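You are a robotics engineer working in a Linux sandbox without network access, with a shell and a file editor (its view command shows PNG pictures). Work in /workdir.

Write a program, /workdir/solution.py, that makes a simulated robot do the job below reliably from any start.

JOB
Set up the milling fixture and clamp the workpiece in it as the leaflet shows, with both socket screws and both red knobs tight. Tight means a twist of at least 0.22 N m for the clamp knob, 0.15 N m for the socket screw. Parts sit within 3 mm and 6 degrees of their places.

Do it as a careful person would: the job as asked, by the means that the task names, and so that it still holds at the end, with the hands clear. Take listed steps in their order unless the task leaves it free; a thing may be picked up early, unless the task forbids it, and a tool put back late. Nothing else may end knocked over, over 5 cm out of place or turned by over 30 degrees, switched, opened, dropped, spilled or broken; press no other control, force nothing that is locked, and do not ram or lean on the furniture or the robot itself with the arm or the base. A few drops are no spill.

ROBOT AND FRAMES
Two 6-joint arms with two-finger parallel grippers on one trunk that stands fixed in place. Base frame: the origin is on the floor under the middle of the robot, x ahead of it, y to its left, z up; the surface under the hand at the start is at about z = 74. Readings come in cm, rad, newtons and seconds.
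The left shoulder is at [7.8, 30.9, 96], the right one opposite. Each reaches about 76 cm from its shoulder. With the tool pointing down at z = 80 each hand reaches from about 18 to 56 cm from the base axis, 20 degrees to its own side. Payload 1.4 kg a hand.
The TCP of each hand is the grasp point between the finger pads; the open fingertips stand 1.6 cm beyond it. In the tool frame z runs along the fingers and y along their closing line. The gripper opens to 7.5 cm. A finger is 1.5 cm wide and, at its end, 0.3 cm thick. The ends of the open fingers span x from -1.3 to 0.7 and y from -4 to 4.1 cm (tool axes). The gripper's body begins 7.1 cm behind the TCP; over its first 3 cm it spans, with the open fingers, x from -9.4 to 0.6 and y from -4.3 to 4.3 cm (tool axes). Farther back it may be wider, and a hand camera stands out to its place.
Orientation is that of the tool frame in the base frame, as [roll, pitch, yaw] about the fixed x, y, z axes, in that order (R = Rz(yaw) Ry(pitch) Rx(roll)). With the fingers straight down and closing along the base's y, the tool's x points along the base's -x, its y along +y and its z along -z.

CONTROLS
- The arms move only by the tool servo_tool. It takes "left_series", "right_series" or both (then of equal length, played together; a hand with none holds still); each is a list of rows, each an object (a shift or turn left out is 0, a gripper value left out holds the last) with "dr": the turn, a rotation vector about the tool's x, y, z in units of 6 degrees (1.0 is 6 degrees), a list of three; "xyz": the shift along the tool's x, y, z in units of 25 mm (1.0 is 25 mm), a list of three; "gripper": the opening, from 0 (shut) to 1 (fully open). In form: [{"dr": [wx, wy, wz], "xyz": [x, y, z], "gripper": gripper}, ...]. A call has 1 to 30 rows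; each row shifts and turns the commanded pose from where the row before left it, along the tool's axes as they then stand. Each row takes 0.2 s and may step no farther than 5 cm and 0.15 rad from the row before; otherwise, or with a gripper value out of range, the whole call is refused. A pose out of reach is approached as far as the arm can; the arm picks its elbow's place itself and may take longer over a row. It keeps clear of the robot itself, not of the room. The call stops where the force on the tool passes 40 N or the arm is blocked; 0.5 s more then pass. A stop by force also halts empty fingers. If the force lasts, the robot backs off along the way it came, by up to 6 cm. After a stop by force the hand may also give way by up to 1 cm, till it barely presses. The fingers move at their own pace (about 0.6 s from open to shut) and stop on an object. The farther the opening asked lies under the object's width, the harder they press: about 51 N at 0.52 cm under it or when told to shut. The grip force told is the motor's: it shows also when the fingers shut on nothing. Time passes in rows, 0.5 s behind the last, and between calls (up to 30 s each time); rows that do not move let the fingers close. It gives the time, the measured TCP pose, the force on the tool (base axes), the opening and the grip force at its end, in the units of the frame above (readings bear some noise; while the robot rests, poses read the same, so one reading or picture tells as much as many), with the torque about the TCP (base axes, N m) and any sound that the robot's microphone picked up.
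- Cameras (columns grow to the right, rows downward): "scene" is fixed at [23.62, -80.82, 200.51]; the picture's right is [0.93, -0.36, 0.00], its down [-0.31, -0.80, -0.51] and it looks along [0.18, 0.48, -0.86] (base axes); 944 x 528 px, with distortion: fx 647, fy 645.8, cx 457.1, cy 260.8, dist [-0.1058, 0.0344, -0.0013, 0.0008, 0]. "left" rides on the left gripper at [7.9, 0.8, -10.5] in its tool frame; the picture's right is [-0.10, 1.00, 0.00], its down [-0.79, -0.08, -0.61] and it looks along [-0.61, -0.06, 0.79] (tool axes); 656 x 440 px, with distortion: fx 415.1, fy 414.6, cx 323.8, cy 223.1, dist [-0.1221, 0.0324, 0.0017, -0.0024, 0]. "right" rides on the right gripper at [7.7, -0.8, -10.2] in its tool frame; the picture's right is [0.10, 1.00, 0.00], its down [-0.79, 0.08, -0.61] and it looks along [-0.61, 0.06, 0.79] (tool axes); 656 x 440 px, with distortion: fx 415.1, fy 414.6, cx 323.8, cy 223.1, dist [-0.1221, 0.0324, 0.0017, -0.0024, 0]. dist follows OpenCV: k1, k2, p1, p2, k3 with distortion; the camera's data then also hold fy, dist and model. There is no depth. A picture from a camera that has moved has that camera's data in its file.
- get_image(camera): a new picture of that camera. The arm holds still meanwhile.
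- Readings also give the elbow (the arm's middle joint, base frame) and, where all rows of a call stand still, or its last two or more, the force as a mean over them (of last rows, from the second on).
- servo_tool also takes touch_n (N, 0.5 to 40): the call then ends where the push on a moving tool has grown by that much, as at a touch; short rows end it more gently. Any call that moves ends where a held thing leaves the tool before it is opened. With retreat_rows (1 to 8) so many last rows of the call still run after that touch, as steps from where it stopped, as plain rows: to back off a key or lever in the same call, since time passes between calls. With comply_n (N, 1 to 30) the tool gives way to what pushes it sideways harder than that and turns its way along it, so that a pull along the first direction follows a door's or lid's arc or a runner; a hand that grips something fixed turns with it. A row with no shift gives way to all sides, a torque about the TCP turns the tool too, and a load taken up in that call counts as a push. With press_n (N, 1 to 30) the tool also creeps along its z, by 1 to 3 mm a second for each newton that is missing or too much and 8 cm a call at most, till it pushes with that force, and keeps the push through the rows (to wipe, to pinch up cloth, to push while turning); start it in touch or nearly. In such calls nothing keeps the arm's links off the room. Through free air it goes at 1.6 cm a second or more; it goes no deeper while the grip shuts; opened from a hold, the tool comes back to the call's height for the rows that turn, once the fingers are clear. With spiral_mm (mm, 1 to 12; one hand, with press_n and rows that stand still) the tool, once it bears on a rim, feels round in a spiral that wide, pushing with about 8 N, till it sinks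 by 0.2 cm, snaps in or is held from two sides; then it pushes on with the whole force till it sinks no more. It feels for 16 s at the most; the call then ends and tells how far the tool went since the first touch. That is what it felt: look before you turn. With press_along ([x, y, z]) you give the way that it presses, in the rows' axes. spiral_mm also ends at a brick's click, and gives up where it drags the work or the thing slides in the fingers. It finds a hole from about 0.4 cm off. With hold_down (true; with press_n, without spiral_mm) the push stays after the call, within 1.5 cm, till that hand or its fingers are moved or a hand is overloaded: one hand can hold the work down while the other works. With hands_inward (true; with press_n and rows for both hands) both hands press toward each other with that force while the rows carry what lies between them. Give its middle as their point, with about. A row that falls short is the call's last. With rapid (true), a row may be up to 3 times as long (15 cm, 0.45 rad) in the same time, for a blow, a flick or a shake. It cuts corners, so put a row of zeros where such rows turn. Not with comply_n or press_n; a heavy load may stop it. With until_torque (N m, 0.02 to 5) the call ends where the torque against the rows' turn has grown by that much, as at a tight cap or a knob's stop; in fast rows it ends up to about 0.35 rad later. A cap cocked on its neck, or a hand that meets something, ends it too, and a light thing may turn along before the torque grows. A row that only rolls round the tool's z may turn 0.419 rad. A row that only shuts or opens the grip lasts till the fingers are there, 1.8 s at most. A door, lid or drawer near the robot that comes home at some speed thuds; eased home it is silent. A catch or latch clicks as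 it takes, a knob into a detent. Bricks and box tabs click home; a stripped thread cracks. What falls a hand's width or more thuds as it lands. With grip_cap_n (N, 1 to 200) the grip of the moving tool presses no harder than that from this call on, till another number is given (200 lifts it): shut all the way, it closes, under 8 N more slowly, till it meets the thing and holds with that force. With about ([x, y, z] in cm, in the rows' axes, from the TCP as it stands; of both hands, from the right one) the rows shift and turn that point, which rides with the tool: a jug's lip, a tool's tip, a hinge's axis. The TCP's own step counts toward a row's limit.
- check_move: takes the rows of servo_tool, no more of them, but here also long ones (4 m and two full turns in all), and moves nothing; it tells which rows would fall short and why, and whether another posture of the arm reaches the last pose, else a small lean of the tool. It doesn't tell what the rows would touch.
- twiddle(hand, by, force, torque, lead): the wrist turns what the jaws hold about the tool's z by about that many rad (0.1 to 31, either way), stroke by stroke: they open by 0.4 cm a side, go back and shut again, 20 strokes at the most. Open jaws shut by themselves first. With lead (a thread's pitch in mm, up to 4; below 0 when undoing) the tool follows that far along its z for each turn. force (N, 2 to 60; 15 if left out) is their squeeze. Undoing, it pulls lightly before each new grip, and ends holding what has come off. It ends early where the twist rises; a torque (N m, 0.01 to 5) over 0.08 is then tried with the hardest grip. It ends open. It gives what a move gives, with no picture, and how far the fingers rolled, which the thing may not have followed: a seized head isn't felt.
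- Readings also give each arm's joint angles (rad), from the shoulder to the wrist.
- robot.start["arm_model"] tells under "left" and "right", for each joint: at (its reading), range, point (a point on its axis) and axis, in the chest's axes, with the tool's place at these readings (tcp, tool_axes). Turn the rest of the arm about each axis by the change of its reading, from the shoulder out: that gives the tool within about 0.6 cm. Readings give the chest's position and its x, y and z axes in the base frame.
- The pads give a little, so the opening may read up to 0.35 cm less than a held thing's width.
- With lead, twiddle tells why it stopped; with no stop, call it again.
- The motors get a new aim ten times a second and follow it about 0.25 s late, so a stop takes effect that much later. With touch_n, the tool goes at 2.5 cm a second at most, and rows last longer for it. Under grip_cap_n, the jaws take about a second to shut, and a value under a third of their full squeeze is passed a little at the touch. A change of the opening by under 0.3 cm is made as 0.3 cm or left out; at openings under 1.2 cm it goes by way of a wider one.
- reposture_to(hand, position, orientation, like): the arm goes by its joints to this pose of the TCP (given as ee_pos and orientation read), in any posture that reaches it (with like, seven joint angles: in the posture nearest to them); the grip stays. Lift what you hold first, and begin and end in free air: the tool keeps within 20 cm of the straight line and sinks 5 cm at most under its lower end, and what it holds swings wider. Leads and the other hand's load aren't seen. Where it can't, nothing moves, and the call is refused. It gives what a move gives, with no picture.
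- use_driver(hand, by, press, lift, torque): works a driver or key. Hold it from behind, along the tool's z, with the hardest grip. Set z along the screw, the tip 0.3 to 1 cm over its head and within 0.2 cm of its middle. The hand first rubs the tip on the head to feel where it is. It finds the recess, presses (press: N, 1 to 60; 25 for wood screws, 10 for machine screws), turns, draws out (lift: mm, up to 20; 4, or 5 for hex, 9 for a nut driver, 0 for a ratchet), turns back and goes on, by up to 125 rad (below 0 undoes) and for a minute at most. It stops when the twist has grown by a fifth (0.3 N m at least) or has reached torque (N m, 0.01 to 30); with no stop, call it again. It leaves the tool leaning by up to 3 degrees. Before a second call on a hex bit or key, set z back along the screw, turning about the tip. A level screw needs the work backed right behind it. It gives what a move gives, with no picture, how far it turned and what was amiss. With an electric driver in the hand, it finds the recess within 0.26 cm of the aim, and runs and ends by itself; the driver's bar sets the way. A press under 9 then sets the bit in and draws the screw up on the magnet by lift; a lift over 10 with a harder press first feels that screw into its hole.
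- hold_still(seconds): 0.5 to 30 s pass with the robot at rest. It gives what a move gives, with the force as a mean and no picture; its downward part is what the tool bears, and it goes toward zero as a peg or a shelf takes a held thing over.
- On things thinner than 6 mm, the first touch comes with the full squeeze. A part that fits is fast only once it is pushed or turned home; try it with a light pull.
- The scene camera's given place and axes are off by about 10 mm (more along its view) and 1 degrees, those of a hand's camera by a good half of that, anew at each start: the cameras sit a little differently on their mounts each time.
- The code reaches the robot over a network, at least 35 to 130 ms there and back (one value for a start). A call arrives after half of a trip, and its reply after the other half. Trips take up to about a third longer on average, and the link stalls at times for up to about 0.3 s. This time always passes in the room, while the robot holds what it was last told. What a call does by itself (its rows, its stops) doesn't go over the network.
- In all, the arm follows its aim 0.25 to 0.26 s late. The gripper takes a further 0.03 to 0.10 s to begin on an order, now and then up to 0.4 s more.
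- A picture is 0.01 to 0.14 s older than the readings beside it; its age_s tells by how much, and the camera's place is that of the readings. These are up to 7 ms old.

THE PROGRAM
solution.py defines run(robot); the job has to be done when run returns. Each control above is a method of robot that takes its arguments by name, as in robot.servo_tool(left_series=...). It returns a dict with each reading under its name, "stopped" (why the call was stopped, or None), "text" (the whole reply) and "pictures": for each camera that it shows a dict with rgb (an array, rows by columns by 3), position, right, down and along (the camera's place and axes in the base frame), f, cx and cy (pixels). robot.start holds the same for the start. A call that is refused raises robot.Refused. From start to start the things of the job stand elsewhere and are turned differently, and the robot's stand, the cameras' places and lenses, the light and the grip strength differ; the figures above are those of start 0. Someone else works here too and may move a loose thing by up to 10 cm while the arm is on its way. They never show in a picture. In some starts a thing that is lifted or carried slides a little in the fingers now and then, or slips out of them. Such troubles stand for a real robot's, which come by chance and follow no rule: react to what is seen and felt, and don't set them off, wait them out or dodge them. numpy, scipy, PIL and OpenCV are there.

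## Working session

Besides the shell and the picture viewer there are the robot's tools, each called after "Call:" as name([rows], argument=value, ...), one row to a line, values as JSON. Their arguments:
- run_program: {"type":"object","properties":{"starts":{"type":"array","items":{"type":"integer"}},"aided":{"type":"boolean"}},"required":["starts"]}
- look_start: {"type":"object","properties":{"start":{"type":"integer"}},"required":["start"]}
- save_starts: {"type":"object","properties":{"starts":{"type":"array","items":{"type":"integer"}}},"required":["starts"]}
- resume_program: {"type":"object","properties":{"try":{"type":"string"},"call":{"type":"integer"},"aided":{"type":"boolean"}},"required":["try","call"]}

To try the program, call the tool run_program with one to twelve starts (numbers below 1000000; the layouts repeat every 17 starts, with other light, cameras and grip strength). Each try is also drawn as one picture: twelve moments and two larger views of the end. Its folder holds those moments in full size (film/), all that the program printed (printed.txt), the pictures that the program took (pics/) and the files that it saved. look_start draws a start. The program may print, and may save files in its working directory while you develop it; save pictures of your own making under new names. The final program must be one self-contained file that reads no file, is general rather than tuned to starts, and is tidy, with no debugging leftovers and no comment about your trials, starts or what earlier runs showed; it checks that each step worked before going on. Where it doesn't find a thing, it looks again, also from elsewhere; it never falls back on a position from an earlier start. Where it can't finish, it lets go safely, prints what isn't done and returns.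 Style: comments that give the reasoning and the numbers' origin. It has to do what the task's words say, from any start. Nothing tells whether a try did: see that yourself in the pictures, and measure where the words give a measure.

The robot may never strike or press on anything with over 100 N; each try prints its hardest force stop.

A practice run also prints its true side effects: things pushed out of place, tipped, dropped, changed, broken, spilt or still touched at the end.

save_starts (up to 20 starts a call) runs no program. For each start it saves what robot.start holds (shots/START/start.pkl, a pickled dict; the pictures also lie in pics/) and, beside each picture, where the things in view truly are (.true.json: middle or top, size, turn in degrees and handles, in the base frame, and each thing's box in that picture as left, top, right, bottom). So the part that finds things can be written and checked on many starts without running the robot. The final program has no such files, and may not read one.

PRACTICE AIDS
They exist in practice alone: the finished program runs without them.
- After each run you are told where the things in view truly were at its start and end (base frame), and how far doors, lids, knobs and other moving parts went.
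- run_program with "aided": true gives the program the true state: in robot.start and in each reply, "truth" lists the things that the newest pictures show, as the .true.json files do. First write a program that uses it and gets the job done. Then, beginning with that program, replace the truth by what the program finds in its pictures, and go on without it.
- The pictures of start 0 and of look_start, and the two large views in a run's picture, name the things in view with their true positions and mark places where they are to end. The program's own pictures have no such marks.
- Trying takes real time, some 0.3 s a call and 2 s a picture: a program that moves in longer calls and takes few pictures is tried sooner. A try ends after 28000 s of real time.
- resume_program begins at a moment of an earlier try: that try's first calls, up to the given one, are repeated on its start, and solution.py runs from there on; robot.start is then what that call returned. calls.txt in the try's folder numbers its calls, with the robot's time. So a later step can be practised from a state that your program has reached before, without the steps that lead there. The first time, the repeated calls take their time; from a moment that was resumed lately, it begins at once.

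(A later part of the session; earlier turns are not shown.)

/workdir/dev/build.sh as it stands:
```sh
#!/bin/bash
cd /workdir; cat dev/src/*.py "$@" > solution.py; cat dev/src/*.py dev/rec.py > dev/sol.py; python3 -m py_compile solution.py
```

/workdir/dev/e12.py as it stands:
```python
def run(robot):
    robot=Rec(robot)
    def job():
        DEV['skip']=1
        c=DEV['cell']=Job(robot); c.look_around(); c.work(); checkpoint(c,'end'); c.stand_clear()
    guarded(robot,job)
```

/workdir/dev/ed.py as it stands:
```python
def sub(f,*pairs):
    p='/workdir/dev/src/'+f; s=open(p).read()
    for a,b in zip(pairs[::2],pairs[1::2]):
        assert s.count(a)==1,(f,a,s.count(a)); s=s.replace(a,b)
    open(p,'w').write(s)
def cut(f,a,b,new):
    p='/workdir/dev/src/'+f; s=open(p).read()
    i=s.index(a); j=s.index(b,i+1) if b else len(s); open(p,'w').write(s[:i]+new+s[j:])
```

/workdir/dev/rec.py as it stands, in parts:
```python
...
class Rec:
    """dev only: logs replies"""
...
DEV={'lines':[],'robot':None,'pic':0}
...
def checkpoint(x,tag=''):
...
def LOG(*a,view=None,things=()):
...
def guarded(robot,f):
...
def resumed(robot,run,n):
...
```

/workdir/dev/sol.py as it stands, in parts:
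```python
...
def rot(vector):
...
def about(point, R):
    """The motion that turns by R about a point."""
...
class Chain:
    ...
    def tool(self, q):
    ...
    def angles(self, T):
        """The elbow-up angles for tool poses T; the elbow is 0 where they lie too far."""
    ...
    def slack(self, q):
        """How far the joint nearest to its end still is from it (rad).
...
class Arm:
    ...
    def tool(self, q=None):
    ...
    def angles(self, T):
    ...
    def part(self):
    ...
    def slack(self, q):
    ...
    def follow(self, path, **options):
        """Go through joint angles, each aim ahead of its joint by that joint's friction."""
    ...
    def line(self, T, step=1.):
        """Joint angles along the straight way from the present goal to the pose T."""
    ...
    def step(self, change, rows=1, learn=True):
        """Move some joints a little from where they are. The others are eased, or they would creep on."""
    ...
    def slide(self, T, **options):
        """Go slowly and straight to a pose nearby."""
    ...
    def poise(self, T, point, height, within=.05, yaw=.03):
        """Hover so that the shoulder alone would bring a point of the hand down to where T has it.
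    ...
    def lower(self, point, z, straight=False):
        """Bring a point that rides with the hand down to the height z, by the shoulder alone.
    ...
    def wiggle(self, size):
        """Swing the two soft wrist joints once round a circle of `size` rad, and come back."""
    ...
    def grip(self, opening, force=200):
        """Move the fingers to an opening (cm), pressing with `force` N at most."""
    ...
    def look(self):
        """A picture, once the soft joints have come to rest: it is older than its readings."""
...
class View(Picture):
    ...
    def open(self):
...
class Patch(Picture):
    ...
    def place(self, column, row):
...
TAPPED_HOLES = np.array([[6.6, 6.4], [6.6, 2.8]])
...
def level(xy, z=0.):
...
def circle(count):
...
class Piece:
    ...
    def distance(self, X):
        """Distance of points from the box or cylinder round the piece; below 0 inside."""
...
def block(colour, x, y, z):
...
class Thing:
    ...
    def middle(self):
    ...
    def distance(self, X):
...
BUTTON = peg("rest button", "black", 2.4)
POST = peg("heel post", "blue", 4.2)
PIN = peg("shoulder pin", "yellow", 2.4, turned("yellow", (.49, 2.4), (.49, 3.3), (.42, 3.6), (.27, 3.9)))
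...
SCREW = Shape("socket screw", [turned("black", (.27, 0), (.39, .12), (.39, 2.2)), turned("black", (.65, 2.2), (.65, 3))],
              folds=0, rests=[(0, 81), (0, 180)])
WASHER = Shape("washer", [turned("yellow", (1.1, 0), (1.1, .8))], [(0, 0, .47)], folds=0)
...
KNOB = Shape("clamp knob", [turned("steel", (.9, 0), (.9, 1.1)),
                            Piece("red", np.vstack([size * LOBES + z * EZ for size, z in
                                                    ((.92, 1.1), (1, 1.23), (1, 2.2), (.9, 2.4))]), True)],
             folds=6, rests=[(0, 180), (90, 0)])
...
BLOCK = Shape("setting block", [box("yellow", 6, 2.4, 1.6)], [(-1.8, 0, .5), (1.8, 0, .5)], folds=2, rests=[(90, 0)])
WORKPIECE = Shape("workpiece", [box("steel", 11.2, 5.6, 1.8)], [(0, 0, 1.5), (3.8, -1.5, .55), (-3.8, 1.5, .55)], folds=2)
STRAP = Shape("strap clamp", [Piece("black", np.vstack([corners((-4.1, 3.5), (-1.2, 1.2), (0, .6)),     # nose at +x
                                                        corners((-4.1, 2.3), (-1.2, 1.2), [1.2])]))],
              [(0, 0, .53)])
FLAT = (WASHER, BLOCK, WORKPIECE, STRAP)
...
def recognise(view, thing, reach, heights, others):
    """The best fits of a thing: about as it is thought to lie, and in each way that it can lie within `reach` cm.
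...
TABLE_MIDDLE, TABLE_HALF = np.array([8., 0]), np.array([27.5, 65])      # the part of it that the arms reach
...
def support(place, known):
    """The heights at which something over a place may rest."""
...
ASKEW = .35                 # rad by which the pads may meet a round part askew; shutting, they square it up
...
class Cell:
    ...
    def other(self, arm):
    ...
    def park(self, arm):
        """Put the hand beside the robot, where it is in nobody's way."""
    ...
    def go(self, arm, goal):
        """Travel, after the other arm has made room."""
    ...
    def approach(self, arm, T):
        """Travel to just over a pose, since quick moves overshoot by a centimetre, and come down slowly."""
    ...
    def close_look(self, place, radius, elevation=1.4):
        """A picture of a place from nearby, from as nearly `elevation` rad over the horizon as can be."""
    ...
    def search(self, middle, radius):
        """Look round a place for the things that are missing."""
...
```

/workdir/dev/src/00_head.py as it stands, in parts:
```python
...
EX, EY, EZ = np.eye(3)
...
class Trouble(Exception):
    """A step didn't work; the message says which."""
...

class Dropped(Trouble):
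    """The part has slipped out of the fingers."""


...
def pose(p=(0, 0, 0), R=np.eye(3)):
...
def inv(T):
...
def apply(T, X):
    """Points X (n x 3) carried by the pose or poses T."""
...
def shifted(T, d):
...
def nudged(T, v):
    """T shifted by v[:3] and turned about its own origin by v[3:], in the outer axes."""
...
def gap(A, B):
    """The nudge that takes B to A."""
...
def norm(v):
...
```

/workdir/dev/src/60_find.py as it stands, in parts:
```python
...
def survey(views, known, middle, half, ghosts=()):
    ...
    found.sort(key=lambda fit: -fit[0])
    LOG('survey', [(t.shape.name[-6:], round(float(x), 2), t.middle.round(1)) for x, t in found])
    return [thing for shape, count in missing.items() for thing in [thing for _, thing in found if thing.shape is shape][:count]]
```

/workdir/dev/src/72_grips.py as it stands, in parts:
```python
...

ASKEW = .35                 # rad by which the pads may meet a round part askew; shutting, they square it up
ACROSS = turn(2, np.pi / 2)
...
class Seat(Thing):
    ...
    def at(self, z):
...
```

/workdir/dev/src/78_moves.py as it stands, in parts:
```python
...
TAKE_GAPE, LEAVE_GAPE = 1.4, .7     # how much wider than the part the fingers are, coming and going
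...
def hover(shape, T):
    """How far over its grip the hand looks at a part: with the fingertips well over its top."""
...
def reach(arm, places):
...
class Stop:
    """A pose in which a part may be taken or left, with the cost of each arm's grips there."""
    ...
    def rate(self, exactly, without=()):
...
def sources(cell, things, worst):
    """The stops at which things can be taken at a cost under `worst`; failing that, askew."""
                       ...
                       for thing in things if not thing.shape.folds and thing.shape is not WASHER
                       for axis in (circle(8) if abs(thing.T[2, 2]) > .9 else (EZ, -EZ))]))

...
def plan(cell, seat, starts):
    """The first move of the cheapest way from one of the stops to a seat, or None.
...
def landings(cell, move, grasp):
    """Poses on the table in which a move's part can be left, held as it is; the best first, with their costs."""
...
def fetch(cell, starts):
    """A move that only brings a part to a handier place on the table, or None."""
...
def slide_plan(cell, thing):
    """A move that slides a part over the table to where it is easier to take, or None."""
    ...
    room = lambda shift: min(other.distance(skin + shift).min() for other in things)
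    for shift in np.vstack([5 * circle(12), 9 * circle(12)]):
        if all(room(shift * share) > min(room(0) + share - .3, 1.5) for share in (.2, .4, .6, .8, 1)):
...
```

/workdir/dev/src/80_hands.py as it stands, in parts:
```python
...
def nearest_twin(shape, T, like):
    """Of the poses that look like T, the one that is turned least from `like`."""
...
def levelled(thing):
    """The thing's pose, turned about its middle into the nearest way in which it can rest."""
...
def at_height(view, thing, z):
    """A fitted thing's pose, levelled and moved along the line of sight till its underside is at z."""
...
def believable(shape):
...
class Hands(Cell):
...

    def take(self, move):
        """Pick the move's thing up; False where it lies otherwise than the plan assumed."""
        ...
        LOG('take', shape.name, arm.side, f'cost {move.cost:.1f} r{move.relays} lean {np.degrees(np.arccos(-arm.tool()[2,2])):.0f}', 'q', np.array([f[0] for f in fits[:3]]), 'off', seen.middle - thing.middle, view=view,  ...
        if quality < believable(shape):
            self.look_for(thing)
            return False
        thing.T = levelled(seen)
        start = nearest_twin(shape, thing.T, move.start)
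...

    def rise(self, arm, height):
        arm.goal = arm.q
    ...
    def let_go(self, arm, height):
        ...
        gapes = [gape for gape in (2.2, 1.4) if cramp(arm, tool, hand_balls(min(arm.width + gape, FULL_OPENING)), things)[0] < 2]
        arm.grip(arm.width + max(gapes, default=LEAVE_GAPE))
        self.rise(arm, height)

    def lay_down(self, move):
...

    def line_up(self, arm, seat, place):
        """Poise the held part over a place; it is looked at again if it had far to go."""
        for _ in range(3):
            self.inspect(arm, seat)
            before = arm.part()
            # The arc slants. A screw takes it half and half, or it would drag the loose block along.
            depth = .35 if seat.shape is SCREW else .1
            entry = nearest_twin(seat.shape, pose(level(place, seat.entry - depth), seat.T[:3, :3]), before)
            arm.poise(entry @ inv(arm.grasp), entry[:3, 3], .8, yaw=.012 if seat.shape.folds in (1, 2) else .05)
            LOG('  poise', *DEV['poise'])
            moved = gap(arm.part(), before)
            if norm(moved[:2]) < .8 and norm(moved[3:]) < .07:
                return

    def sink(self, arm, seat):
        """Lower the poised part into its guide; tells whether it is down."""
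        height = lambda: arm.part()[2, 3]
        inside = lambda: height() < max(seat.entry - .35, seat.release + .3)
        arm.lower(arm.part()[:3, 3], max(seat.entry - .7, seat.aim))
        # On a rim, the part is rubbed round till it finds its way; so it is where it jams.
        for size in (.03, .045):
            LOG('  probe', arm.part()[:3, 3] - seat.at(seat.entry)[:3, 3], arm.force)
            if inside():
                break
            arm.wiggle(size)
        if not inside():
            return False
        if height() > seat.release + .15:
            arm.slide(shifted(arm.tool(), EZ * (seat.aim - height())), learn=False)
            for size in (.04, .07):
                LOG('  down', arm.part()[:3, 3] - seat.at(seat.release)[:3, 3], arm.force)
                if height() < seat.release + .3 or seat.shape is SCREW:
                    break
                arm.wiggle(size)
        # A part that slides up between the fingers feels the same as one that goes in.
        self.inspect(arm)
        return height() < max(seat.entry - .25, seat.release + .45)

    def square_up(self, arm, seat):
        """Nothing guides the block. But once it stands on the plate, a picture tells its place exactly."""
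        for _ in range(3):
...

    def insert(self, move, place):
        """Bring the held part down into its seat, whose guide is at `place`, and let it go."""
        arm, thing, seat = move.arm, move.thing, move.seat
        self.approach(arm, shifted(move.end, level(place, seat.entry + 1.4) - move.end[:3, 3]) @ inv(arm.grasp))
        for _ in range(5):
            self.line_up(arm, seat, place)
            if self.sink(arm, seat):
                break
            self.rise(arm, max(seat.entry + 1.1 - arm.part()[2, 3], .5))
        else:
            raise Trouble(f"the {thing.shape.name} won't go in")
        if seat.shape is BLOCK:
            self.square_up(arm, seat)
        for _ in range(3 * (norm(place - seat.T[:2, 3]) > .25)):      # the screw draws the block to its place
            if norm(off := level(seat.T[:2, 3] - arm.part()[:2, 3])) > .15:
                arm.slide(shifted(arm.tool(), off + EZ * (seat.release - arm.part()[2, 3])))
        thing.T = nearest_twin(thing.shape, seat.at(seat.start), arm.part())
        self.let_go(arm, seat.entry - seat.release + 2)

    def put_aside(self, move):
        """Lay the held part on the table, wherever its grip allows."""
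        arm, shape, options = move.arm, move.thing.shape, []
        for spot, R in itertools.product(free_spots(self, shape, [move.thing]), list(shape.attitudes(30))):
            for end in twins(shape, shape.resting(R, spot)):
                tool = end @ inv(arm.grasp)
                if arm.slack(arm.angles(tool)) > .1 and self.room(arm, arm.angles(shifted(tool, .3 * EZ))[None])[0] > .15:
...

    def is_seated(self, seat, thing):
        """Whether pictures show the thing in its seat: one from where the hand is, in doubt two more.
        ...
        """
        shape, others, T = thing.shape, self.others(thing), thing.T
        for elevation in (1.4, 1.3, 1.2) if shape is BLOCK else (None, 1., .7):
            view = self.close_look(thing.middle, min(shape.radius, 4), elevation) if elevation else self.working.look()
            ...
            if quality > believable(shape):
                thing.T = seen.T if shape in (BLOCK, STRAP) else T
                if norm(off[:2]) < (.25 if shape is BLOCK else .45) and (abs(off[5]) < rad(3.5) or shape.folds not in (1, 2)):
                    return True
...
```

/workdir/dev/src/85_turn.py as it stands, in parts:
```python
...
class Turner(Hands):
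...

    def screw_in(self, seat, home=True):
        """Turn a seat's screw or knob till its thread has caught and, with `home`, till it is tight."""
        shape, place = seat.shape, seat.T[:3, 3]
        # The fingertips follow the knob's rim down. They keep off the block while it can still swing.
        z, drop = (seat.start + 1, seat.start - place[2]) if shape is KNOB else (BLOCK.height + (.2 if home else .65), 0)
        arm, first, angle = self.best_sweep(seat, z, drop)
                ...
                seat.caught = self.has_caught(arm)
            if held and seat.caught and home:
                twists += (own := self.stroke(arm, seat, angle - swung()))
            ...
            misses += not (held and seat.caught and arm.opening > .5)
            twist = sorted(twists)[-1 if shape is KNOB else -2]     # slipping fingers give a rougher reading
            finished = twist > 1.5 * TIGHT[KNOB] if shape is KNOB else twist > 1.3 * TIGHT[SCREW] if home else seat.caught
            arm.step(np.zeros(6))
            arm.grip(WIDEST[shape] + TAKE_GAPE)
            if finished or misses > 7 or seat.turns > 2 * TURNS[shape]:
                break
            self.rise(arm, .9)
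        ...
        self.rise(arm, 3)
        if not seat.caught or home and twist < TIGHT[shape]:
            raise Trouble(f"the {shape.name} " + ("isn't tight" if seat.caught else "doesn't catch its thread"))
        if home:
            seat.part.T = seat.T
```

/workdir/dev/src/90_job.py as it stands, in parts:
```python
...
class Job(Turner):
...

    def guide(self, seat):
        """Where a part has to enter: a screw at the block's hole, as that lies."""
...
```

```bash
cd /workdir && sed -i 's/np.vstack(\[5 \* circle(12), 9 \* circle(12)\])/np.vstack([length * circle(12) for length in (5, 9, 14)])/' dev/src/78_moves.py && dev/build.sh dev/rec.py dev/e12.py && cat > dev/t19.py <<'E'
exec(open('dev/t18.py').read().split('for s,shape in')[0])
c=cell(14); t=far(c,PIN); c.things=[x for x in c.things if x.shape not in (BLOCK,SCREW)]+seats[:3]
for a in (.35,.45):
  sol.ASKEW=a
  for axis in circle(12):
    S=Stop(c,PIN,about(t.middle,rot(a*axis))@t.T,t); x=S.costs.min(); S.rate(False); print(a,axis,'%.1f %.1f'%(x,S.costs.min()))
c=cell(8); t=far(c,SCREW); show(c,seats[1],t)
E
python3 dev/t19.py
```

```text
0.35 [1. 0. 0.] inf 6.8
0.35 [0.87 0.5  0.  ] inf 7.4
0.35 [0.5  0.87 0.  ] inf 8.4
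0.35 [0. 1. 0.] inf 8.6
0.35 [-0.5   0.87  0.  ] inf 8.5
0.35 [-0.87  0.5   0.  ] inf 8.5
0.35 [-1.  0.  0.] inf 6.5
0.35 [-0.87 -0.5   0.  ] inf 6.3
0.35 [-0.5  -0.87  0.  ] 10.5 5.9
0.35 [-0. -1.  0.] inf 6.4
0.35 [ 0.5  -0.87  0.  ] inf 7.1
0.35 [ 0.87 -0.5   0.  ] inf 6.6
0.45 [1. 0. 0.] inf 6.4
0.45 [0.87 0.5  0.  ] inf 6.4
0.45 [0.5  0.87 0.  ] inf 7.8
0.45 [0. 1. 0.] inf 8.8
0.45 [-0.5   0.87  0.  ] inf 8.8
0.45 [-0.87  0.5   0.  ] inf 8.8
0.45 [-1.  0.  0.] inf 6.5
0.45 [-0.87 -0.5   0.  ] 11.3 5.1
0.45 [-0.5  -0.87  0.  ] 5.5 5.0
0.45 [-0. -1.  0.] 6.0 5.5
0.45 [ 0.5  -0.87  0.  ] inf 7.0
0.45 [ 0.87 -0.5   0.  ] inf 5.7
socket screw 10s  | r slide 42.4 w0 lean50 incl48 by[ 0. -5.] | r slide 40.5 w0 lean60 incl49 by[0. 5.] | r slide 42.4 w0 lean50 incl48 by[ 0. -5.] | r slide 40.5 w0 lean60 incl49 by[0. 5.]
```

```bash
cd /workdir && python3 - <<'E'
import sys; sys.path.insert(0,'dev')
from ed import *
sub('72_grips.py','ASKEW = .35  ','ASKEW = .45  ')
sub('78_moves.py','''(circle(8) if abs(thing.T[2, 2]) > .9 else (EZ, -EZ))]))''','''(circle(12) if abs(thing.T[2, 2]) > .9 else (.7 * EZ, -.7 * EZ))]))''')
cut('80_hands.py','    def take(self, move):','    def rise(self','''    def find_again(self, move):
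        """Look at a move's thing from over its grip; gives the grip's pose, or None if the plan no longer holds."""
        arm, thing, shape = move.arm, move.thing, move.thing.shape
        self.approach(arm, shifted(move.start @ move.grip, hover(shape, thing.T) * EZ))
        view, others = arm.look(), self.others(thing)
        if self.plate.distance(thing.middle[None])[0] < 5:
            self.register(view, thing.middle)
        fits = recognise(view, thing, 2, support(thing.middle, others), others)
        quality, seen = fits[0]
        LOG('take', shape.name, arm.side, DEV['plan'], f'w{move.width} lean {np.degrees(np.arccos(-arm.tool()[2,2])):.0f}', 'q', np.array([f[0] for f in fits[:3]]), 'off', seen.middle - thing.middle, view=view, things=[seen])
        if quality < believable(shape):
            arm.failures.append(move.start @ move.grip)
            self.ghosts.append(thing)
            self.look_for(thing)
            return None
        planned, thing.T = thing.T, levelled(seen)
        start = nearest_twin(shape, thing.T, planned) @ inv(planned) @ move.start
        off, T = gap(start, move.start), start @ move.grip
        return T if norm(off[:3]) < 1 and norm(off[3:]) < .2 and arm.slack(arm.angles(T)) > .015 else None

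    def take(self, move):
        """Pick a move's thing up; tells whether the hand has it."""
        arm = move.arm
        arm.grip(move.width + TAKE_GAPE)
        if (T := self.find_again(move)) is None:
            return False
        self.reach_down(arm, T)
        miss = gap(inv(T) @ arm.tool(), np.eye(4))
        arm.grip(0)
        LOG('  grip miss', miss[:3], 'opening', arm.opening)
        if not move.width - .5 < arm.opening < move.width + .45:
            arm.failures.append(T)
            arm.grip(max(arm.opening, move.width) + .5)
            arm.grip(move.width + TAKE_GAPE)
            self.rise(arm, hover(move.thing.shape, move.start))
            return False
        arm.held, arm.width = move.thing, move.width
        arm.grasp = inv(nudged(np.eye(4), miss * [1, 0, 1, 0, 1, 0])) @ inv(move.grip)
        self.rise(arm, 3.5)
        return True

    def shove(self, move):
        """Slide a move's thing over the table, and see where it has got to."""
        arm, thing = move.arm, move.thing
        arm.grip(0)
        if (T := self.find_again(move)) is None:
            return
        # So far out, the arm presses with 2 to 3 N for each cm that its aim lies too low.
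        shift, press = (move.end - move.start)[:3, 3], (1.8 if thing.shape in FLAT else .4) * EZ
        self.reach_down(arm, shifted(T, .3 * EZ))
        arm.lower(arm.tool()[:3, 3], (T[:3, 3] - press)[2])
        LOG('  pressed', gap(arm.tool(), T)[:3], arm.force)
        arm.goal = arm.angles(shifted(T, -press))
        arm.follow(arm.line(shifted(T, shift - press), .5))
        LOG('  slid', shift, gap(arm.tool(), T)[:3], arm.force)
        thing.T = shifted(thing.T, shift * .7)
        self.rise(arm, 4)
        self.look_for(thing)

''')
sub('80_hands.py','''        arm.grip(arm.width + max(gapes, default=LEAVE_GAPE))
''','''        arm.grip(arm.width + .3)        # a part that is let go at once, under strain, jumps
        arm.grip(arm.width + max(gapes, default=LEAVE_GAPE))
''')
cut('80_hands.py','    def line_up(self','    def square_up','''    def line_up(self, arm, seat, place):
        """Poise the held part over a place; it is looked at again if it had far to go."""
        # The arc slants. A screw takes it half and half, or it would drag the loose block along.
        # The camera may look along a screw and misjudge its height, so it hovers higher.
        depth, height = (.25, 1.5) if seat.shape is SCREW else (.1, .8)
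        for _ in range(3):
            self.inspect(arm, seat)
            before = arm.part()
            entry = nearest_twin(seat.shape, pose(level(place, seat.entry - depth), seat.T[:3, :3]), before)
            arm.poise(entry @ inv(arm.grasp), entry[:3, 3], height, yaw=.012 if seat.shape.folds in (1, 2) else .05)
            LOG('  poise', *DEV['poise'])
            moved = gap(arm.part(), before)
            if norm(moved[:2]) < .8 and norm(moved[3:]) < .07:
                return

    def sink(self, arm, seat):
        """Lower the poised part into its guide; tells whether it is down."""
        height = lambda: arm.part()[2, 3]
        inside = lambda: height() < max(seat.entry - .35, seat.release + .3)
        arm.lower(arm.part()[:3, 3], max(seat.entry - .7, seat.aim))
        # On a rim, the part is rubbed round till it finds its way; so it is where it jams.
        for size in (.03, .045):
            LOG('  probe', arm.part()[:3, 3] - seat.at(seat.entry)[:3, 3], arm.force)
            if inside():
                break
            arm.wiggle(size)
        if not inside():
            return False
        if height() > seat.release + .15:
            arm.slide(shifted(arm.tool(), EZ * (seat.aim - height())), learn=False)
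            for size in (.04, .07):
                LOG('  down', arm.part()[:3, 3] - seat.at(seat.release)[:3, 3], arm.force)
                if height() < seat.release + .3:
                    break
                arm.step(np.zeros(6))       # pressed hard, it would not stir
                arm.wiggle(size)
                arm.slide(shifted(arm.tool(), EZ * (seat.aim - height())), learn=False)
        # A part that slides up between the fingers feels the same as one that goes in.
        self.inspect(arm)
        return height() < max(seat.entry - min(1, (seat.entry - seat.release) / 2), seat.release + .45)

    def sink_screw(self, arm, seat):
        """Lower the poised screw through the block till it bears; tells whether it has got through."""
        tip = lambda: arm.part()[:3, 3]
        arm.lower(tip(), seat.entry - .6)
        LOG('  probe', tip() - seat.at(seat.entry)[:3, 3], arm.force)
        if tip()[2] < seat.entry:
            arm.lower(tip(), seat.start + .5, True)
            for _ in range(3):      # where the block lies amiss, the screw draws it to its place
                if tip()[2] < seat.start + .9 and norm(off := level(seat.T[:2, 3] - tip()[:2])) > .2:
                    LOG('  draw', off)
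                    arm.slide(shifted(arm.tool(), off + EZ * (seat.start + .5 - tip()[2])))
            arm.lower(tip(), seat.start - .8, True)
            LOG('  down', tip() - seat.at(seat.start)[:3, 3], arm.force)
        if tip()[2] < seat.start + .8:
            return True
        # It stands on the block's top, which tells how far it truly sticks out of the fingers.
        arm.grasp = arm.grasp @ pose(EZ * np.clip(seat.entry - tip()[2], -.7, .7))
        return False

''')
cut('80_hands.py','    def insert(self','    def is_seated','''    def insert(self, move, place):
        """Bring the held part down into its seat, whose guide is at `place`, and let it go."""
        arm, thing, seat = move.arm, move.thing, move.seat
        over = seat.entry + (2 if seat.shape is SCREW else 1.4)
        self.approach(arm, shifted(move.end, level(place, over) - move.end[:3, 3]) @ inv(arm.grasp))
        for _ in range(3 if seat.shape is SCREW else 5):
            self.line_up(arm, seat, place)
            if (self.sink_screw if seat.shape is SCREW else self.sink)(arm, seat):
                break
            self.rise(arm, max(over - .3 - arm.part()[2, 3], .5))
        else:
            raise Trouble(f"the {thing.shape.name} won't go in")
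        if seat.shape is BLOCK:
            self.square_up(arm, seat)
        thing.T = nearest_twin(thing.shape, seat.at(seat.start), arm.part())
        self.let_go(arm, seat.entry - seat.release + 2)

    def put_aside(self, move):
        """Lay the held part on the table, wherever its grip allows."""
        for _, move.end in landings(self, move, move.arm.grasp)[:100:20]:
            with contextlib.suppress(NoWay):
                return self.lay_down(move)
        raise Trouble(f"there is nowhere to put the {move.thing.shape.name}")

''')
cut('80_hands.py','''        if quality < believable(shape):
            self.look_for(thing)
        return False
''',None,'''        if recognised:
            return False
        # It was felt to go in. If pictures show it nowhere else either, it is merely hard to see.
        found = [other for other in self.look_for(thing) if other.shape is shape]
        if all(norm(other.middle - thing.middle) < 1.5 for other in found):
            self.things = [other for other in self.things if other not in found] + [thing]
            return True
        return False

    def locate_block(self, block):
        """See where the block lies on the plate, as work on a screw may push it; tells whether it lies there at all."""
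        for elevation in (1.4, 1.2):
            view = self.close_look(block.middle, 4, elevation)
            self.register(view, block.middle)
            quality, seen = recognise(view, block, 2, [0], self.others(block))[0]
            LOG('  block', quality, seen.T[:2, 3] - TAPPED_HOLES.mean(0), seen.T[2, 2], view=view, things=[seen])
            if quality > believable(BLOCK) and seen.T[2, 2] > .9:
                block.T = at_height(view, seen, 0)
                return True
        return False

    def look_for(self, thing):
        """Forget a thing that isn't where it was, and search as far as it may have been moved or have rolled."""
        self.things.remove(thing)
        known = len(self.things)
        self.search(thing.middle, 12)
        return self.things[known:]


''')
sub('80_hands.py','''        shape, others, T = thing.shape, self.others(thing), thing.T
        for elev''','''        shape, others, T, recognised = thing.shape, self.others(thing), thing.T, False
        for elev''','''                thing.T = seen.T
        if recognised''','''                thing.T, recognised = seen.T, True
        if recognised''')
sub('85_turn.py','''    def screw_in(self, seat, home=True):
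        """Turn a seat's screw or knob till its thread has caught and, with `home`, till it is tight."""''','''    def screw_in(self, seat):
        """Turn a seat's screw or knob till its thread has caught, and on till it is tight."""''',
 '''        # The fingertips follow the knob's rim down. They keep off the block while it can still swing.''','''        # The fingertips follow the knob's rim down; at a screw they stay just over the block.''',
 '(BLOCK.height + (.2 if home else .65), 0)','(BLOCK.height + .2, 0)','if held and seat.caught and home:','if held and seat.caught:',
 '''            twist = sorted(twists)[-1 if shape is KNOB else -2]     # slipping fingers give a rougher reading
            finished = twist > 1.5 * TIGHT[KNOB] if shape is KNOB else twist > 1.3 * TIGHT[SCREW] if home else seat.caught
            arm.step(np.zeros(6))
''','''            twist = sorted(twists)[-1 if shape is KNOB else -2]     # slipping fingers give a rougher reading
            finished = twist > (1.5 if shape is KNOB else 1.3) * TIGHT[shape]
            arm.step(np.zeros(6))
            if not seat.caught:
                arm.grip(WIDEST[shape] + .3)
''','if not seat.caught or home and twist < TIGHT[shape]:','if not seat.caught or twist < TIGHT[shape]:',
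'''        if home:
            seat.part.T = seat.T
''','''        seat.part.T = seat.T


''')
cut('90_job.py','    def guide(self',None,'''    def block_hole(self, seat):
        """The block's hole that belongs to a screw's seat, as the block lies."""
        holes = apply(self.seats[0].part.T, level(np.array(BLOCK.holes)[:, :2]))
        return holes[norm(holes - seat.T[:3, 3]).argmin(), :2]

    def next_move(self, seat):
        """A move toward filling a seat. What can hardly be gripped where it lies is slid elsewhere first."""
        for _ in range(2):
            if not self.loose(seat.shape):
                self.search(TABLE_MIDDLE, 70)
        if not (loose := self.loose(seat.shape)):
            raise Trouble(f"no {seat.shape.name} is found")
        # One that lies on the plate is in the way there, so it goes first.
        astray = [thing for thing in loose if self.plate.distance(thing.middle[None])[0] < thing.middle[2] + .1][:1]
        for worst in (7, np.inf):
            if (starts := sources(self, astray or loose, worst)) and (move := plan(self, seat, starts) or fetch(self, starts)):
                return move
            for thing in astray or loose:
                if move := slide_plan(self, thing):
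                    return move
        raise Trouble(f"the {seat.shape.name} is out of reach")

    def carry_out(self, move):
        """Make a move; tells whether that has filled its seat."""
        arm, thing = move.arm, move.thing
        try:
            try:
                if not move.width:
                    self.shove(move)
                elif self.take(move):
                    if not move.seat:
                        self.lay_down(move)
                    else:
                        self.insert(move, self.block_hole(move.seat) if thing.shape is SCREW else move.seat.T[:2, 3])
                        return self.is_seated(move.seat, thing)
            except Dropped:
                raise
            except Trouble as trouble:
                LOG('TROUBLE', trouble)
                arm.failures.append((move.end if arm.held else move.start) @ move.grip)
                self.rise(arm, 2)
                if arm.held:
                    self.put_aside(move)
        except Dropped as trouble:
            LOG('TROUBLE', trouble)
            thing.T, arm.held = arm.part(), None
            self.rise(arm, 3)
            self.look_for(thing)
        return False

    def fill(self, seat):
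        for _ in range(20):
            move = self.next_move(seat)
            if self.carry_out(move):
                seat.part = move.thing
                if seat.shape in (PIN, BUTTON, POST, WORKPIECE):
                    self.marks.append(move.thing)
            if seat.shape is SCREW and move.seat and not self.block_is_usable():
                raise Upset("the setting block doesn't stay in its place")
            if seat.part:
                return
        raise Trouble(f"the {seat.shape.name} couldn't be fitted")

    def block_is_usable(self):
        """Whether each screw that is in goes through the block, and the others could draw it to its place."""
        return self.locate_block(self.seats[0].part) and all(
            norm(self.block_hole(seat) - seat.T[:2, 3]) < (.35 if seat.part else 2) for seat in self.seats[1:3])

    def mount_block(self):
        """The block and both screws, which keep it from swinging while one of them is tightened."""
        for _ in range(4):
            try:
                for seat in self.seats[:3]:
                    if not seat.part:
                        checkpoint(self, seat.shape.name)
                        self.fill(seat)
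                return
            except Upset as trouble:
                LOG('TROUBLE', trouble)
                for seat in self.seats[:3]:
                    seat.part = None
                self.clear_plate(SCREW)
        raise Trouble("the setting block doesn't stay in its place")

    def astray(self, shape):
        """The loose things of a kind that are on the plate."""
        return [thing for thing in self.loose(shape) if self.plate.distance(thing.middle[None])[0] < thing.middle[2] + .1]

    def clear_plate(self, shape):
        for _ in range(8):
            if move := fetch(self, sources(self, self.astray(shape), np.inf)):
                self.carry_out(move)

    def work(self):
        """The leaflet's steps, in their order."""
        self.mount_block()
        for seat in self.seats:
            if seat in self.done:
                continue
            if not seat.part:
                checkpoint(self, seat.shape.name)
                self.fill(seat)
            if seat.shape in TIGHT:
                checkpoint(self, 'turn')
                self.screw_in(seat)
            self.done.append(seat)

    def stand_clear(self):
        arm = self.working
        if arm:
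            self.park(arm)
''')
sub('90_job.py','''        astray = [thing for thing in loose if self.plate.distance(thing.middle[None])[0] < thing.middle[2] + .1][:1]
        for worst in (7, np.inf):
            if (starts := sources(self, astray or loose, worst))''','''        loose = self.astray(seat.shape)[:1] or loose
        for worst in (7, np.inf):
            if (starts := sources(self, loose, worst))''','for thing in astray or loose:','for thing in loose:')
sub('00_head.py','''class Dropped(Trouble):''','''class Upset(Trouble):
    """A part that was in its place has been pushed out of it."""


class Dropped(Trouble):''')
E
cat > dev/e14.py <<'E'
def run(robot):
    robot=Rec(robot)
    def job():
        c=DEV['cell']=Job(robot); c.look_around(); checkpoint(c,'surveyed')
        for shape in (WORKPIECE,STRAP,WASHER,PIN,SCREW,POST):
            seat=next(s for s in c.seats if s.shape is shape)
            hard=[t for t in c.loose(shape) if min(reach(a,t.middle) for a in c.arms)>54 and Stop(c,shape,t.T,t).costs.min()>7]
            for t in hard[:1]:
                easy=[x for x in c.loose(shape) if x is not t]; loose=c.loose
                c.loose=lambda s:[x for x in loose(s) if x not in easy]
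                for k in range(7):
                    m=c.next_move(seat)
                    if m.seat and Stop(c,shape,m.thing.T,m.thing).costs.min()<7: LOG('READY',shape.name,DEV['plan']); break
                    if m.seat: m=fetch(c,sources(c,[m.thing],7))
                    c.carry_out(m)
                del c.loose
        checkpoint(c,'end')
    guarded(robot,job)
E
dev/build.sh dev/rec.py dev/e14.py
```

```text
(no output)
```

Call:
run_program(starts=[8,12,14,16], aided=true)

```text
start 8: the program ran to its end; ended at 312 s after 174 calls; force stops 0; side effects: none; picture: runs/032_start8/film.png
truly, at the start (base frame, cm): rest button middle [65.7, 5.4, 75.2], turned -114.0 degrees; rest button middle [66.8, 0.9, 75.2], turned 175.0 degrees; shoulder pin middle [32.9, -8.3, 75.9], turned 162.0 degrees; shoulder pin middle [30.7, 6.9, 75.9], turned -138.0 degrees; heel post middle [43.4, 1.4, 76.1], turned 155.0 degrees; heel post middle [57.8, 25.3, 76.1], turned 129.0 degrees; tooling ball middle [37.3, -6.4, 76.1], turned -35.0 degrees; aluminum workpiece middle [53.5, 16.4, 74.9], turned -64.0 degrees; strap clamp middle [35.5, -43.3, 74.6], turned 48.0 degrees; thick washer middle [55.5, -65.4, 74.4], turned -26.0 degrees; strap clamp middle [65.6, -28.4, 74.6], turned -110.0 degrees; thick washer middle [33.7, -35.4, 74.4], turned -56.0 degrees; setting block middle [47.0, -37.1, 74.8], turned 58.0 degrees; clamp knob middle [39.1, -31.3, 75.2], turned 174.0 degrees; clamp knob middle [37.5, -63.5, 75.2], turned 82.0 degrees; socket screw middle [30.4, -30.8, 74.5], turned -149.0 degrees
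truly, at the end (base frame, cm): rest button middle [65.7, 5.4, 75.2], turned -114.0 degrees; rest button middle [66.8, 0.9, 75.2], turned 175.0 degrees; shoulder pin middle [32.9, -8.3, 75.9], turned 162.0 degrees; heel post middle [43.4, 1.4, 76.1], turned 155.0 degrees; heel post middle [57.8, 25.3, 76.1], turned 129.0 degrees; tooling ball middle [37.3, -6.4, 76.1], turned -35.0 degrees; aluminum workpiece middle [53.5, 16.4, 74.9], turned -64.0 degrees; strap clamp middle [35.5, -43.3, 74.6], turned 48.0 degrees; thick washer middle [55.5, -65.4, 74.4], turned -26.0 degrees; strap clamp middle [63.6, -26.3, 74.6], turned -97.0 degrees; thick washer middle [33.7, -35.4, 74.4], turned -56.0 degrees; setting block middle [47.0, -37.1, 74.8], turned 58.0 degrees; clamp knob middle [39.1, -31.3, 75.2], turned 174.0 degrees; clamp knob middle [37.5, -63.5, 75.2], turned 82.0 degrees; socket screw middle [30.4, -30.8, 74.5], turned -149.0 degrees; socket screw middle [66.3, -46.6, 74.5], turned -33.0 degrees
AttributeError("Can't get local object 'run.<locals>.job.<locals>.<lambda>'")

start 12: the program ran to its end; ended at 310 s after 166 calls; force stops 0; side effects: none; picture: runs/032_start12/film.png
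truly, at the start (base frame, cm): rest button middle [37.7, 4.6, 75.2], turned 160.0 degrees; rest button middle [52.5, 7.6, 74.8], turned -33.0 degrees; shoulder pin middle [35.8, 8.0, 75.9], turned -180.0 degrees; shoulder pin middle [43.1, -10.4, 75.9], turned -14.0 degrees; heel post middle [52.9, 11.4, 76.1], turned 94.0 degrees; heel post middle [37.4, 24.8, 76.1], turned 36.0 degrees; tooling ball middle [62.9, 17.5, 76.1], turned -143.0 degrees; aluminum workpiece middle [78.4, 12.0, 74.9], turned 80.0 degrees; strap clamp middle [39.9, -42.3, 74.6], turned 20.0 degrees; thick washer middle [48.3, -53.7, 74.4], turned 51.0 degrees; strap clamp middle [55.3, -54.5, 74.6], turned 79.0 degrees; thick washer middle [37.3, -6.3, 74.4], turned -15.0 degrees; setting block middle [46.7, -31.7, 74.8], turned -35.0 degrees; clamp knob middle [48.0, -38.7, 75.2], turned 44.0 degrees; clamp knob middle [68.0, -23.5, 75.2], turned 145.0 degrees; socket screw middle [56.2, -28.6, 74.5], turned 83.0 degrees
truly, at the end (base frame, cm): rest button middle [37.7, 4.6, 75.2], turned 160.0 degrees; rest button middle [52.5, 7.6, 74.8], turned -33.0 degrees; shoulder pin middle [35.8, 8.0, 75.9], turned -180.0 degrees; shoulder pin middle [43.1, -10.4, 75.9], turned -14.0 degrees; heel post middle [52.9, 11.4, 76.1], turned 94.0 degrees; heel post middle [37.4, 24.8, 76.1], turned 36.0 degrees; tooling ball middle [62.9, 17.5, 76.1], turned -143.0 degrees; aluminum workpiece middle [78.2, 12.3, 74.9], turned 81.0 degrees; strap clamp middle [39.9, -42.3, 74.6], turned 20.0 degrees; thick washer middle [48.3, -53.7, 74.4], turned 51.0 degrees; strap clamp middle [55.3, -54.5, 74.6], turned 79.0 degrees; thick washer middle [37.3, -6.3, 74.4], turned -15.0 degrees; setting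 block middle [46.7, -31.7, 74.8], turned -35.0 degrees; clamp knob middle [48.0, -38.7, 75.2], turned 44.0 degrees; clamp knob middle [68.0, -23.5, 75.2], turned 145.0 degrees; socket screw middle [56.2, -28.6, 74.5], turned 83.0 degrees
AttributeError("Can't get local object 'run.<locals>.job.<locals>.<lambda>'")

start 14: the program ran to its end; ended at 288 s after 157 calls; force stops 0; side effects: none; picture: runs/032_start14/film.png
truly, at the start (base frame, cm): rest button middle [55.7, 19.4, 75.2], turned -25.0 degrees; rest button middle [40.8, 3.4, 75.2], turned 159.0 degrees; shoulder pin middle [36.8, 4.9, 75.9], turned 180.0 degrees; shoulder pin middle [72.2, -3.0, 75.9], turned -116.0 degrees; heel post middle [42.3, -11.5, 76.1], turned -60.0 degrees; heel post middle [66.9, 23.1, 76.1], turned 36.0 degrees; tooling ball middle [67.0, -8.9, 76.1], turned 107.0 degrees; aluminum workpiece middle [58.7, 13.2, 74.9], turned -172.0 degrees; strap clamp middle [42.7, -34.8, 74.6], turned -88.0 degrees; strap clamp middle [54.2, -58.8, 74.6], turned 29.0 degrees; thick washer middle [37.6, -15.8, 74.4], turned -159.0 degrees; setting block middle [42.5, -24.2, 74.8], turned -96.0 degrees; clamp knob middle [46.0, -49.9, 75.2], turned -90.0 degrees; clamp knob middle [54.7, -48.1, 75.2], turned -116.0 degrees; socket screw middle [50.7, -37.4, 74.5], turned -79.0 degrees; socket screw middle [42.5, -44.5, 74.5], turned -170.0 degrees
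truly, at the end (base frame, cm): rest button middle [55.7, 19.4, 75.2], turned -25.0 degrees; rest button middle [40.8, 3.4, 75.2], turned 159.0 degrees; shoulder pin middle [36.8, 4.9, 75.9], turned 180.0 degrees; shoulder pin middle [72.8, -1.8, 76.0], turned -130.0 degrees; heel post middle [42.3, -11.5, 76.1], turned -60.0 degrees; heel post middle [66.9, 23.1, 76.1], turned 36.0 degrees; aluminum workpiece middle [58.7, 13.2, 74.9], turned -172.0 degrees; strap clamp middle [42.7, -34.8, 74.6], turned -88.0 degrees; thick washer middle [36.5, -57.3, 74.4], turned -139.0 degrees; strap clamp middle [54.2, -58.8, 74.6], turned 29.0 degrees; clamp knob middle [46.0, -49.9, 75.2], turned -90.0 degrees; clamp knob middle [54.7, -48.1, 75.2], turned -116.0 degrees; socket screw middle [50.7, -37.4, 74.5], turned -79.0 degrees; socket screw middle [42.5, -44.5, 74.5], turned -170.0 degrees; plug block middle [45.0, 20.0, 75.0], turned -90.0 degrees; milling fixture leaflet middle [85.8, 0.6, 87.3], turned -93.0 degrees
AttributeError("Can't get local object 'run.<locals>.job.<locals>.<lambda>'")

start 16: the program ran to its end; ended at 294 s after 167 calls; force stops 0; side effects: none; picture: runs/032_start16/film.png
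truly, at the start (base frame, cm): rest button middle [38.7, 14.2, 75.2], turned 123.0 degrees; rest button middle [51.5, 36.0, 75.2], turned 13.0 degrees; shoulder pin middle [43.6, 43.1, 75.9], turned -9.0 degrees; shoulder pin middle [32.6, 5.9, 75.9], turned -66.0 degrees; heel post middle [58.5, 40.8, 76.1], turned -123.0 degrees; heel post middle [43.2, 47.7, 76.1], turned 165.0 degrees; tooling ball middle [60.4, -1.7, 76.1], turned 54.0 degrees; aluminum workpiece middle [62.6, 26.3, 74.9], turned 178.0 degrees; strap clamp middle [39.2, -47.3, 74.6], turned 161.0 degrees; thick washer middle [32.5, -14.7, 74.4], turned -131.0 degrees; strap clamp middle [46.4, -19.8, 74.6], turned 179.0 degrees; thick washer middle [66.6, 0.6, 74.4], turned 90.0 degrees; setting block middle [33.0, -3.0, 74.8], turned 70.0 degrees; clamp knob middle [47.0, -31.1, 75.2], turned -136.0 degrees; clamp knob middle [72.8, -26.0, 75.2], turned 21.0 degrees; socket screw middle [46.6, -41.2, 74.5], turned 160.0 degrees
truly, at the end (base frame, cm): rest button middle [38.7, 14.2, 75.2], turned 123.0 degrees; rest button middle [51.5, 36.0, 75.2], turned 13.0 degrees; shoulder pin middle [43.6, 43.1, 75.9], turned -9.0 degrees; shoulder pin middle [32.6, 5.9, 75.9], turned -66.0 degrees; heel post middle [58.5, 40.8, 76.1], turned -123.0 degrees; heel post middle [43.2, 47.7, 76.1], turned 165.0 degrees; tooling ball middle [60.4, -1.7, 76.1], turned 54.0 degrees; aluminum workpiece middle [62.6, 26.3, 74.9], turned 178.0 degrees; strap clamp middle [39.2, -47.3, 74.6], turned 161.0 degrees; thick washer middle [32.5, -14.7, 74.4], turned -131.0 degrees; strap clamp middle [46.4, -19.8, 74.6], turned 179.0 degrees; thick washer middle [61.0, 11.6, 74.4], turned 89.0 degrees; setting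 block middle [33.0, -3.0, 74.8], turned 70.0 degrees; clamp knob middle [47.0, -31.1, 75.2], turned -136.0 degrees; clamp knob middle [72.8, -26.0, 75.2], turned 21.0 degrees; socket screw middle [46.6, -41.2, 74.5], turned 160.0 degrees
AttributeError("Can't get local object 'run.<locals>.job.<locals>.<lambda>'")
```

```bash
cd /workdir && for s in 8 12 14 16; do echo == $s; grep -v '^ *File\|^    \|Traceback\|^$' runs/032_start$s/dev.txt | cut -c1-900 | head -14; done; python3 dev/tips.py 032_start12 150 166 | tail -14
```

```text
== 8
 140    225 survey [('p knob', 0.8, array([ -9.1, -48.9,  -0.8])), ('p knob', 0.8, array([ -7.6, -16.3,  -0.8])), ('washer', 0.78, array([-13.1, -20.4,  -1.6])), (' block', 0.77, array([  0.2, -22.1,  -1.2])), ('l post', 0.73, array([11.2, 40.2,  0.1])), (' block', 0.72, array([ 10.5, -27.3,  -0.5])), ('l post', 0.71, array([-3.2, 16.4,  0.1])), (' block', 0.7, array([-6.6, 29.9, -1. ])), (' clamp', 0.69, array([-11.2, -28.4,  -1.4])), ('button', 0.69, array([19.1, 20.3, -0.8])), ('kpiece', 0.68, array([ 6.8, 31.4, -1.1])), ('button', 0.68, array([20.1, 15.7, -0.8])), (' clamp', 0.68, array([ 18.9, -13.6,  -1.4])), ('ex key', 0.64, array([ 11.4, -32.2,   3.5])), ('washer', 0.64, array([  9. , -50.6,  -1.6])), ('er pin', 0.61, array([-13.8,   6.8,  -0.1])), (' screw', 0.6, array([-16.4, -15.9,  -1.4])), (' screw', 0.57, array([ 19.7, -31.7,  -1.4])), ('er pin', 0.54, array([-16. ,  22.1, 
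 140    225 == ck 140 surveyed
 147    268 take strap clamp right slide 25.8 w0 lean 25 q [0.7 0.7] off [0.23 0.1  0.03] ERR[ 0.22 -0.09  0.03] y-110 t0 #1
 156    284   pressed [-0.08 -0.05 -0.14] [-5.6 -0.6  6.3]
 157    286   slid [-4.33  2.5   0.  ] [-2.79  2.19 -0.08] [ 4.  -0.4  1.6]
 174    312 survey [(' clamp', 0.67, array([ 17.1, -11.4,  -1.4]))]
 174    312 ry_out(m)
AttributeError: Can't get local object 'run.<locals>.job.<locals>.<lambda>'
== 12
 133    218 survey [('p knob', 0.79, array([ -3.8, -28.7,  -0.8])), ('p knob', 0.76, array([ 16.2, -13.4,  -0.8])), ('washer', 0.74, array([ -3.4, -43.6,  -1.6])), ('l post', 0.73, array([ 1.2, 21.4,  0.1])), ('l post', 0.73, array([-14.4,  34.9,   0.1])), ('washer', 0.69, array([-14.7,   3.7,  -1.6])), (' clamp', 0.68, array([-12.2, -32.2,  -1.4])), (' clamp', 0.67, array([  3.6, -44.3,  -1.4])), ('button', 0.66, array([-14.1,  14.6,  -0.8])), (' screw', 0.63, array([ 18.6, -39.8,  -1.4])), (' block', 0.6, array([ -5.2, -21.8,  -1.2])), (' screw', 0.58, array([  4.4, -18.6,  -1.4])), (' block', 0.54, array([-6.9, 29.8, -1. ])), ('er pin', 0.52, array([-16.1,  18.1,  -0.1])), ('kpiece', 0.51, array([26.4, 22. , -1.1])), ('er pin', 0.5, array([-8.7, -0.4, -0.1])), (' block', 0.48, array([  6.8, -27.8,  -0.5])), ('button', 0.48, array([ 0.7, 17.5, -1.2])), ('ex key', 0.41, array([  6.2, -3
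 133    218 == ck 133 surveyed
 139    260 take workpiece left slide 39.0 w0 lean 55 q [0.54 0.54] off [ 0.22  0.2  -0.33] ERR[-0.09  0.25 -0.33] y80 t0 #1
 145    272   pressed [ 0.17 -0.15 -0.03] [-4.2  0.7  4.1]
 146    279   slid [-7.   12.12  0.  ] [-6.82 12.06 -1.64] [ 3.6 -0.9 -1.8]
 166    310 survey [('kpiece', 0.49, array([25.8, 22.3, -1.1]))]
 166    310 ry_out(m)
AttributeError: Can't get local object 'run.<locals>.job.<locals>.<lambda>'
== 14
 133    212 survey [('p knob', 0.81, array([ -5.8, -39.8,  -0.8])), ('p knob', 0.81, array([  2.8, -38.1,  -0.8])), ('l post', 0.76, array([-9.4, -1.6,  0.1])), (' block', 0.74, array([-6.8, 29.9, -1. ])), ('washer', 0.74, array([-14.3,  -5.8,  -1.6])), (' block', 0.73, array([ -9.3, -14.2,  -1.2])), (' block', 0.68, array([ 13. , -25.9,  -0.5])), ('button', 0.67, array([ 3.7, 29.4, -0.8])), ('l post', 0.66, array([14.8, 33.2,  0.1])), (' clamp', 0.66, array([  2.4, -48.7,  -1.4])), ('kpiece', 0.66, array([ 6.7, 23.2, -1.1])), ('button', 0.63, array([-11.1,  13.4,  -0.8])), (' screw', 0.63, array([ -1.2, -27.4,  -1.4])), ('ex key', 0.63, array([ 11.8, -30.8,   3.5])), (' clamp', 0.62, array([ -9.3, -24.9,  -1.4])), (' screw', 0.58, array([ -9.5, -34.4,  -1.4])), ('er pin', 0.57, array([20.4,  6.9, -0.1])), ('washer', 0.55, array([-15.3, -47.3,  -1.6])), ('er pin', 0.5, array([-15. ,  14.
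 133    212 == ck 133 surveyed
 138    251 take shoulder pin left slide 47.6 w0 lean 60 q [0.57 0.57 0.28] off [ 0.08  0.22 -0.02] ERR[0.03 0.16 0.03] y-116 t0 #1
 142    260   pressed [-0.07 -0.08 -0.19] [-3.3  2.6  2.3]
 143    264   slid [0. 9. 0.] [ 0.07  8.83 -0.07] [ 4.1 -1.9 -1.2]
 157    288 survey [('er pin', 0.52, array([22.3,  8.3, -1.2]))]
 157    288 ry_out(m)
AttributeError: Can't get local object 'run.<locals>.job.<locals>.<lambda>'
== 16
 136    210 survey [('p knob', 0.82, array([  0.4, -31.2,  -0.8])), ('p knob', 0.79, array([ 26.3, -25.9,  -0.8])), ('washer', 0.77, array([-14.3, -14.7,  -1.6])), (' block', 0.73, array([-13.6,  -2.9,  -1.2])), ('l post', 0.72, array([-3.4, 47.8,  0.1])), (' block', 0.71, array([-6.6, 30.7, -1. ])), (' clamp', 0.69, array([ -0.3, -19.9,  -1.4])), ('l post', 0.69, array([12. , 40.9,  0.1])), ('button', 0.68, array([-7.9, 14.3, -0.8])), ('ex key', 0.66, array([ 10.4, -40.1,   3.5])), ('washer', 0.66, array([20. ,  0.7, -1.6])), (' clamp', 0.66, array([ -7.3, -47.2,  -1.4])), ('kpiece', 0.66, array([16. , 26.3, -1.1])), ('button', 0.65, array([ 5. , 36.2, -0.8])), (' block', 0.64, array([ 10. , -35. ,  -0.5])), (' screw', 0.63, array([  0.1, -41.3,  -1.4])), (' screw', 0.62, array([-6.7, -2.2, -1.4])), ('er pin', 0.54, array([-14.2,   6. ,  -0.1])), ('er pin', 0.52, array([-3. , 43.1, -0.1
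 136    210 == ck 136 surveyed
 142    248 take washer left slide 26.8 w0 lean 40 q [0.82 0.82] off [ 0.1  -0.08  0.09] ERR[ 0.19 -0.    0.09] y90 t0 #1
 149    260   pressed [ 0.22 -0.27 -0.  ] [-3.1  1.5  2.7]
 150    266   slid [-7.   12.12  0.  ] [-5.74 11.4  -0.07] [2.  0.1 0.6]
 167    294 survey [('washer', 0.7, array([14.4, 11.6, -1.6]))]
 167    294 ry_out(m)
AttributeError: Can't get local object 'run.<locals>.job.<locals>.<lambda>'
152 l 7 [ 8.39 29.93 11.58] low 10.32 [  5  30 -18  22  16 -20] F 0.1 7.49 
155 l 9 [ 4.2  35.24 13.48] low 12.27 [  9 -36 -17  22 -21 -17] F -1.2 7.49 
158 l 16 [ 3.36 35.89 14.11] low 13.23 [ -3  19   3   8  18 -21] F -0.8 7.49 
161 l 10 [ 8.9  36.04  6.27] low 5.03 [ 10  27 -12 -33 -20 -19] F 0.2 7.49 
164 l 8 [ 6.22 44.6  11.52] low 10.72 [ 12 -41   9   9  18 -15] F -1.0 7.49 
```

```bash
cd /workdir && python3 - <<'E'
import sys; sys.path.insert(0,'dev')
from ed import *
sub('60_find.py','''[(t.shape.name[-6:], round(float(x), 2), t.middle.round(1)) for x, t in found])''','''' '.join(f'{t.shape.name[-5:]}:{x:.2f}' + (str(t.middle[:2].round(1)) if len(found) < 5 or x < .45 else '') for x, t in found))''')
sub('80_hands.py','(1.8 if thing.shape in FLAT else .4)','(DEV.get("press", 1.8) if thing.shape in FLAT else .4)')
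E
cat > dev/e15.py <<'E'
def run(robot):
    robot,c=resumed(robot,'032_start12',133)
    def job():
        seat=next(s for s in c.seats if s.shape is WORKPIECE)
        for press in (4,6,6,4):
            DEV['press']=press
            m=c.next_move(seat)
            if m.width: break
            LOG('spot',(apply(m.grip,[[0,0,1.6]])[0]))
            c.carry_out(m)
    guarded(robot,job)
E
dev/build.sh dev/rec.py dev/e15.py
cat > dev/t19.py <<'E'
exec(open('dev/t18.py').read().split('for s,shape in')[0])
c=ck('032_start14',133); t=far(c,PIN); print([(x.shape.name,x.T[:2,3].round(1)) for x in c.things if norm(x.middle-t.middle)<20])
for axis in circle(12):
    S=Stop(c,PIN,about(t.middle,rot(ASKEW*axis))@t.T,t); x=S.costs.min(); m=S.move(S.costs.argmin()); T=m.start@m.grip; S.rate(False); print(axis,'%.1f %.1f'%(x,S.costs.min()),m.arm.slack(m.arm.angles(T)) if x<99 else '')
E
python3 dev/t19.py
```

```text
[('plate', array([0., 0.])), ('leaflet', array([25., 12.])), ('shoulder pin', array([20.4,  6.9])), ('tooling ball', array([15.4,  1.1]))]
[1. 0. 0.] inf 7.1 
[0.87 0.5  0.  ] inf 8.7 
[0.5  0.87 0.  ] inf inf 
[0. 1. 0.] inf inf 
[-0.5   0.87  0.  ] inf inf 
[-0.87  0.5   0.  ] inf 10.8 
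[-1.  0.  0.] inf 9.2 
[-0.87 -0.5   0.  ] inf 8.0 
[-0.5  -0.87  0.  ] 8.0 6.7 0.04030678106476958
[-0. -1.  0.] 10.7 7.9 0.04007996933253519
[ 0.5  -0.87  0.  ] inf 9.3 
[ 0.87 -0.5   0.  ] 12.4 7.4 0.06295049388420396
```

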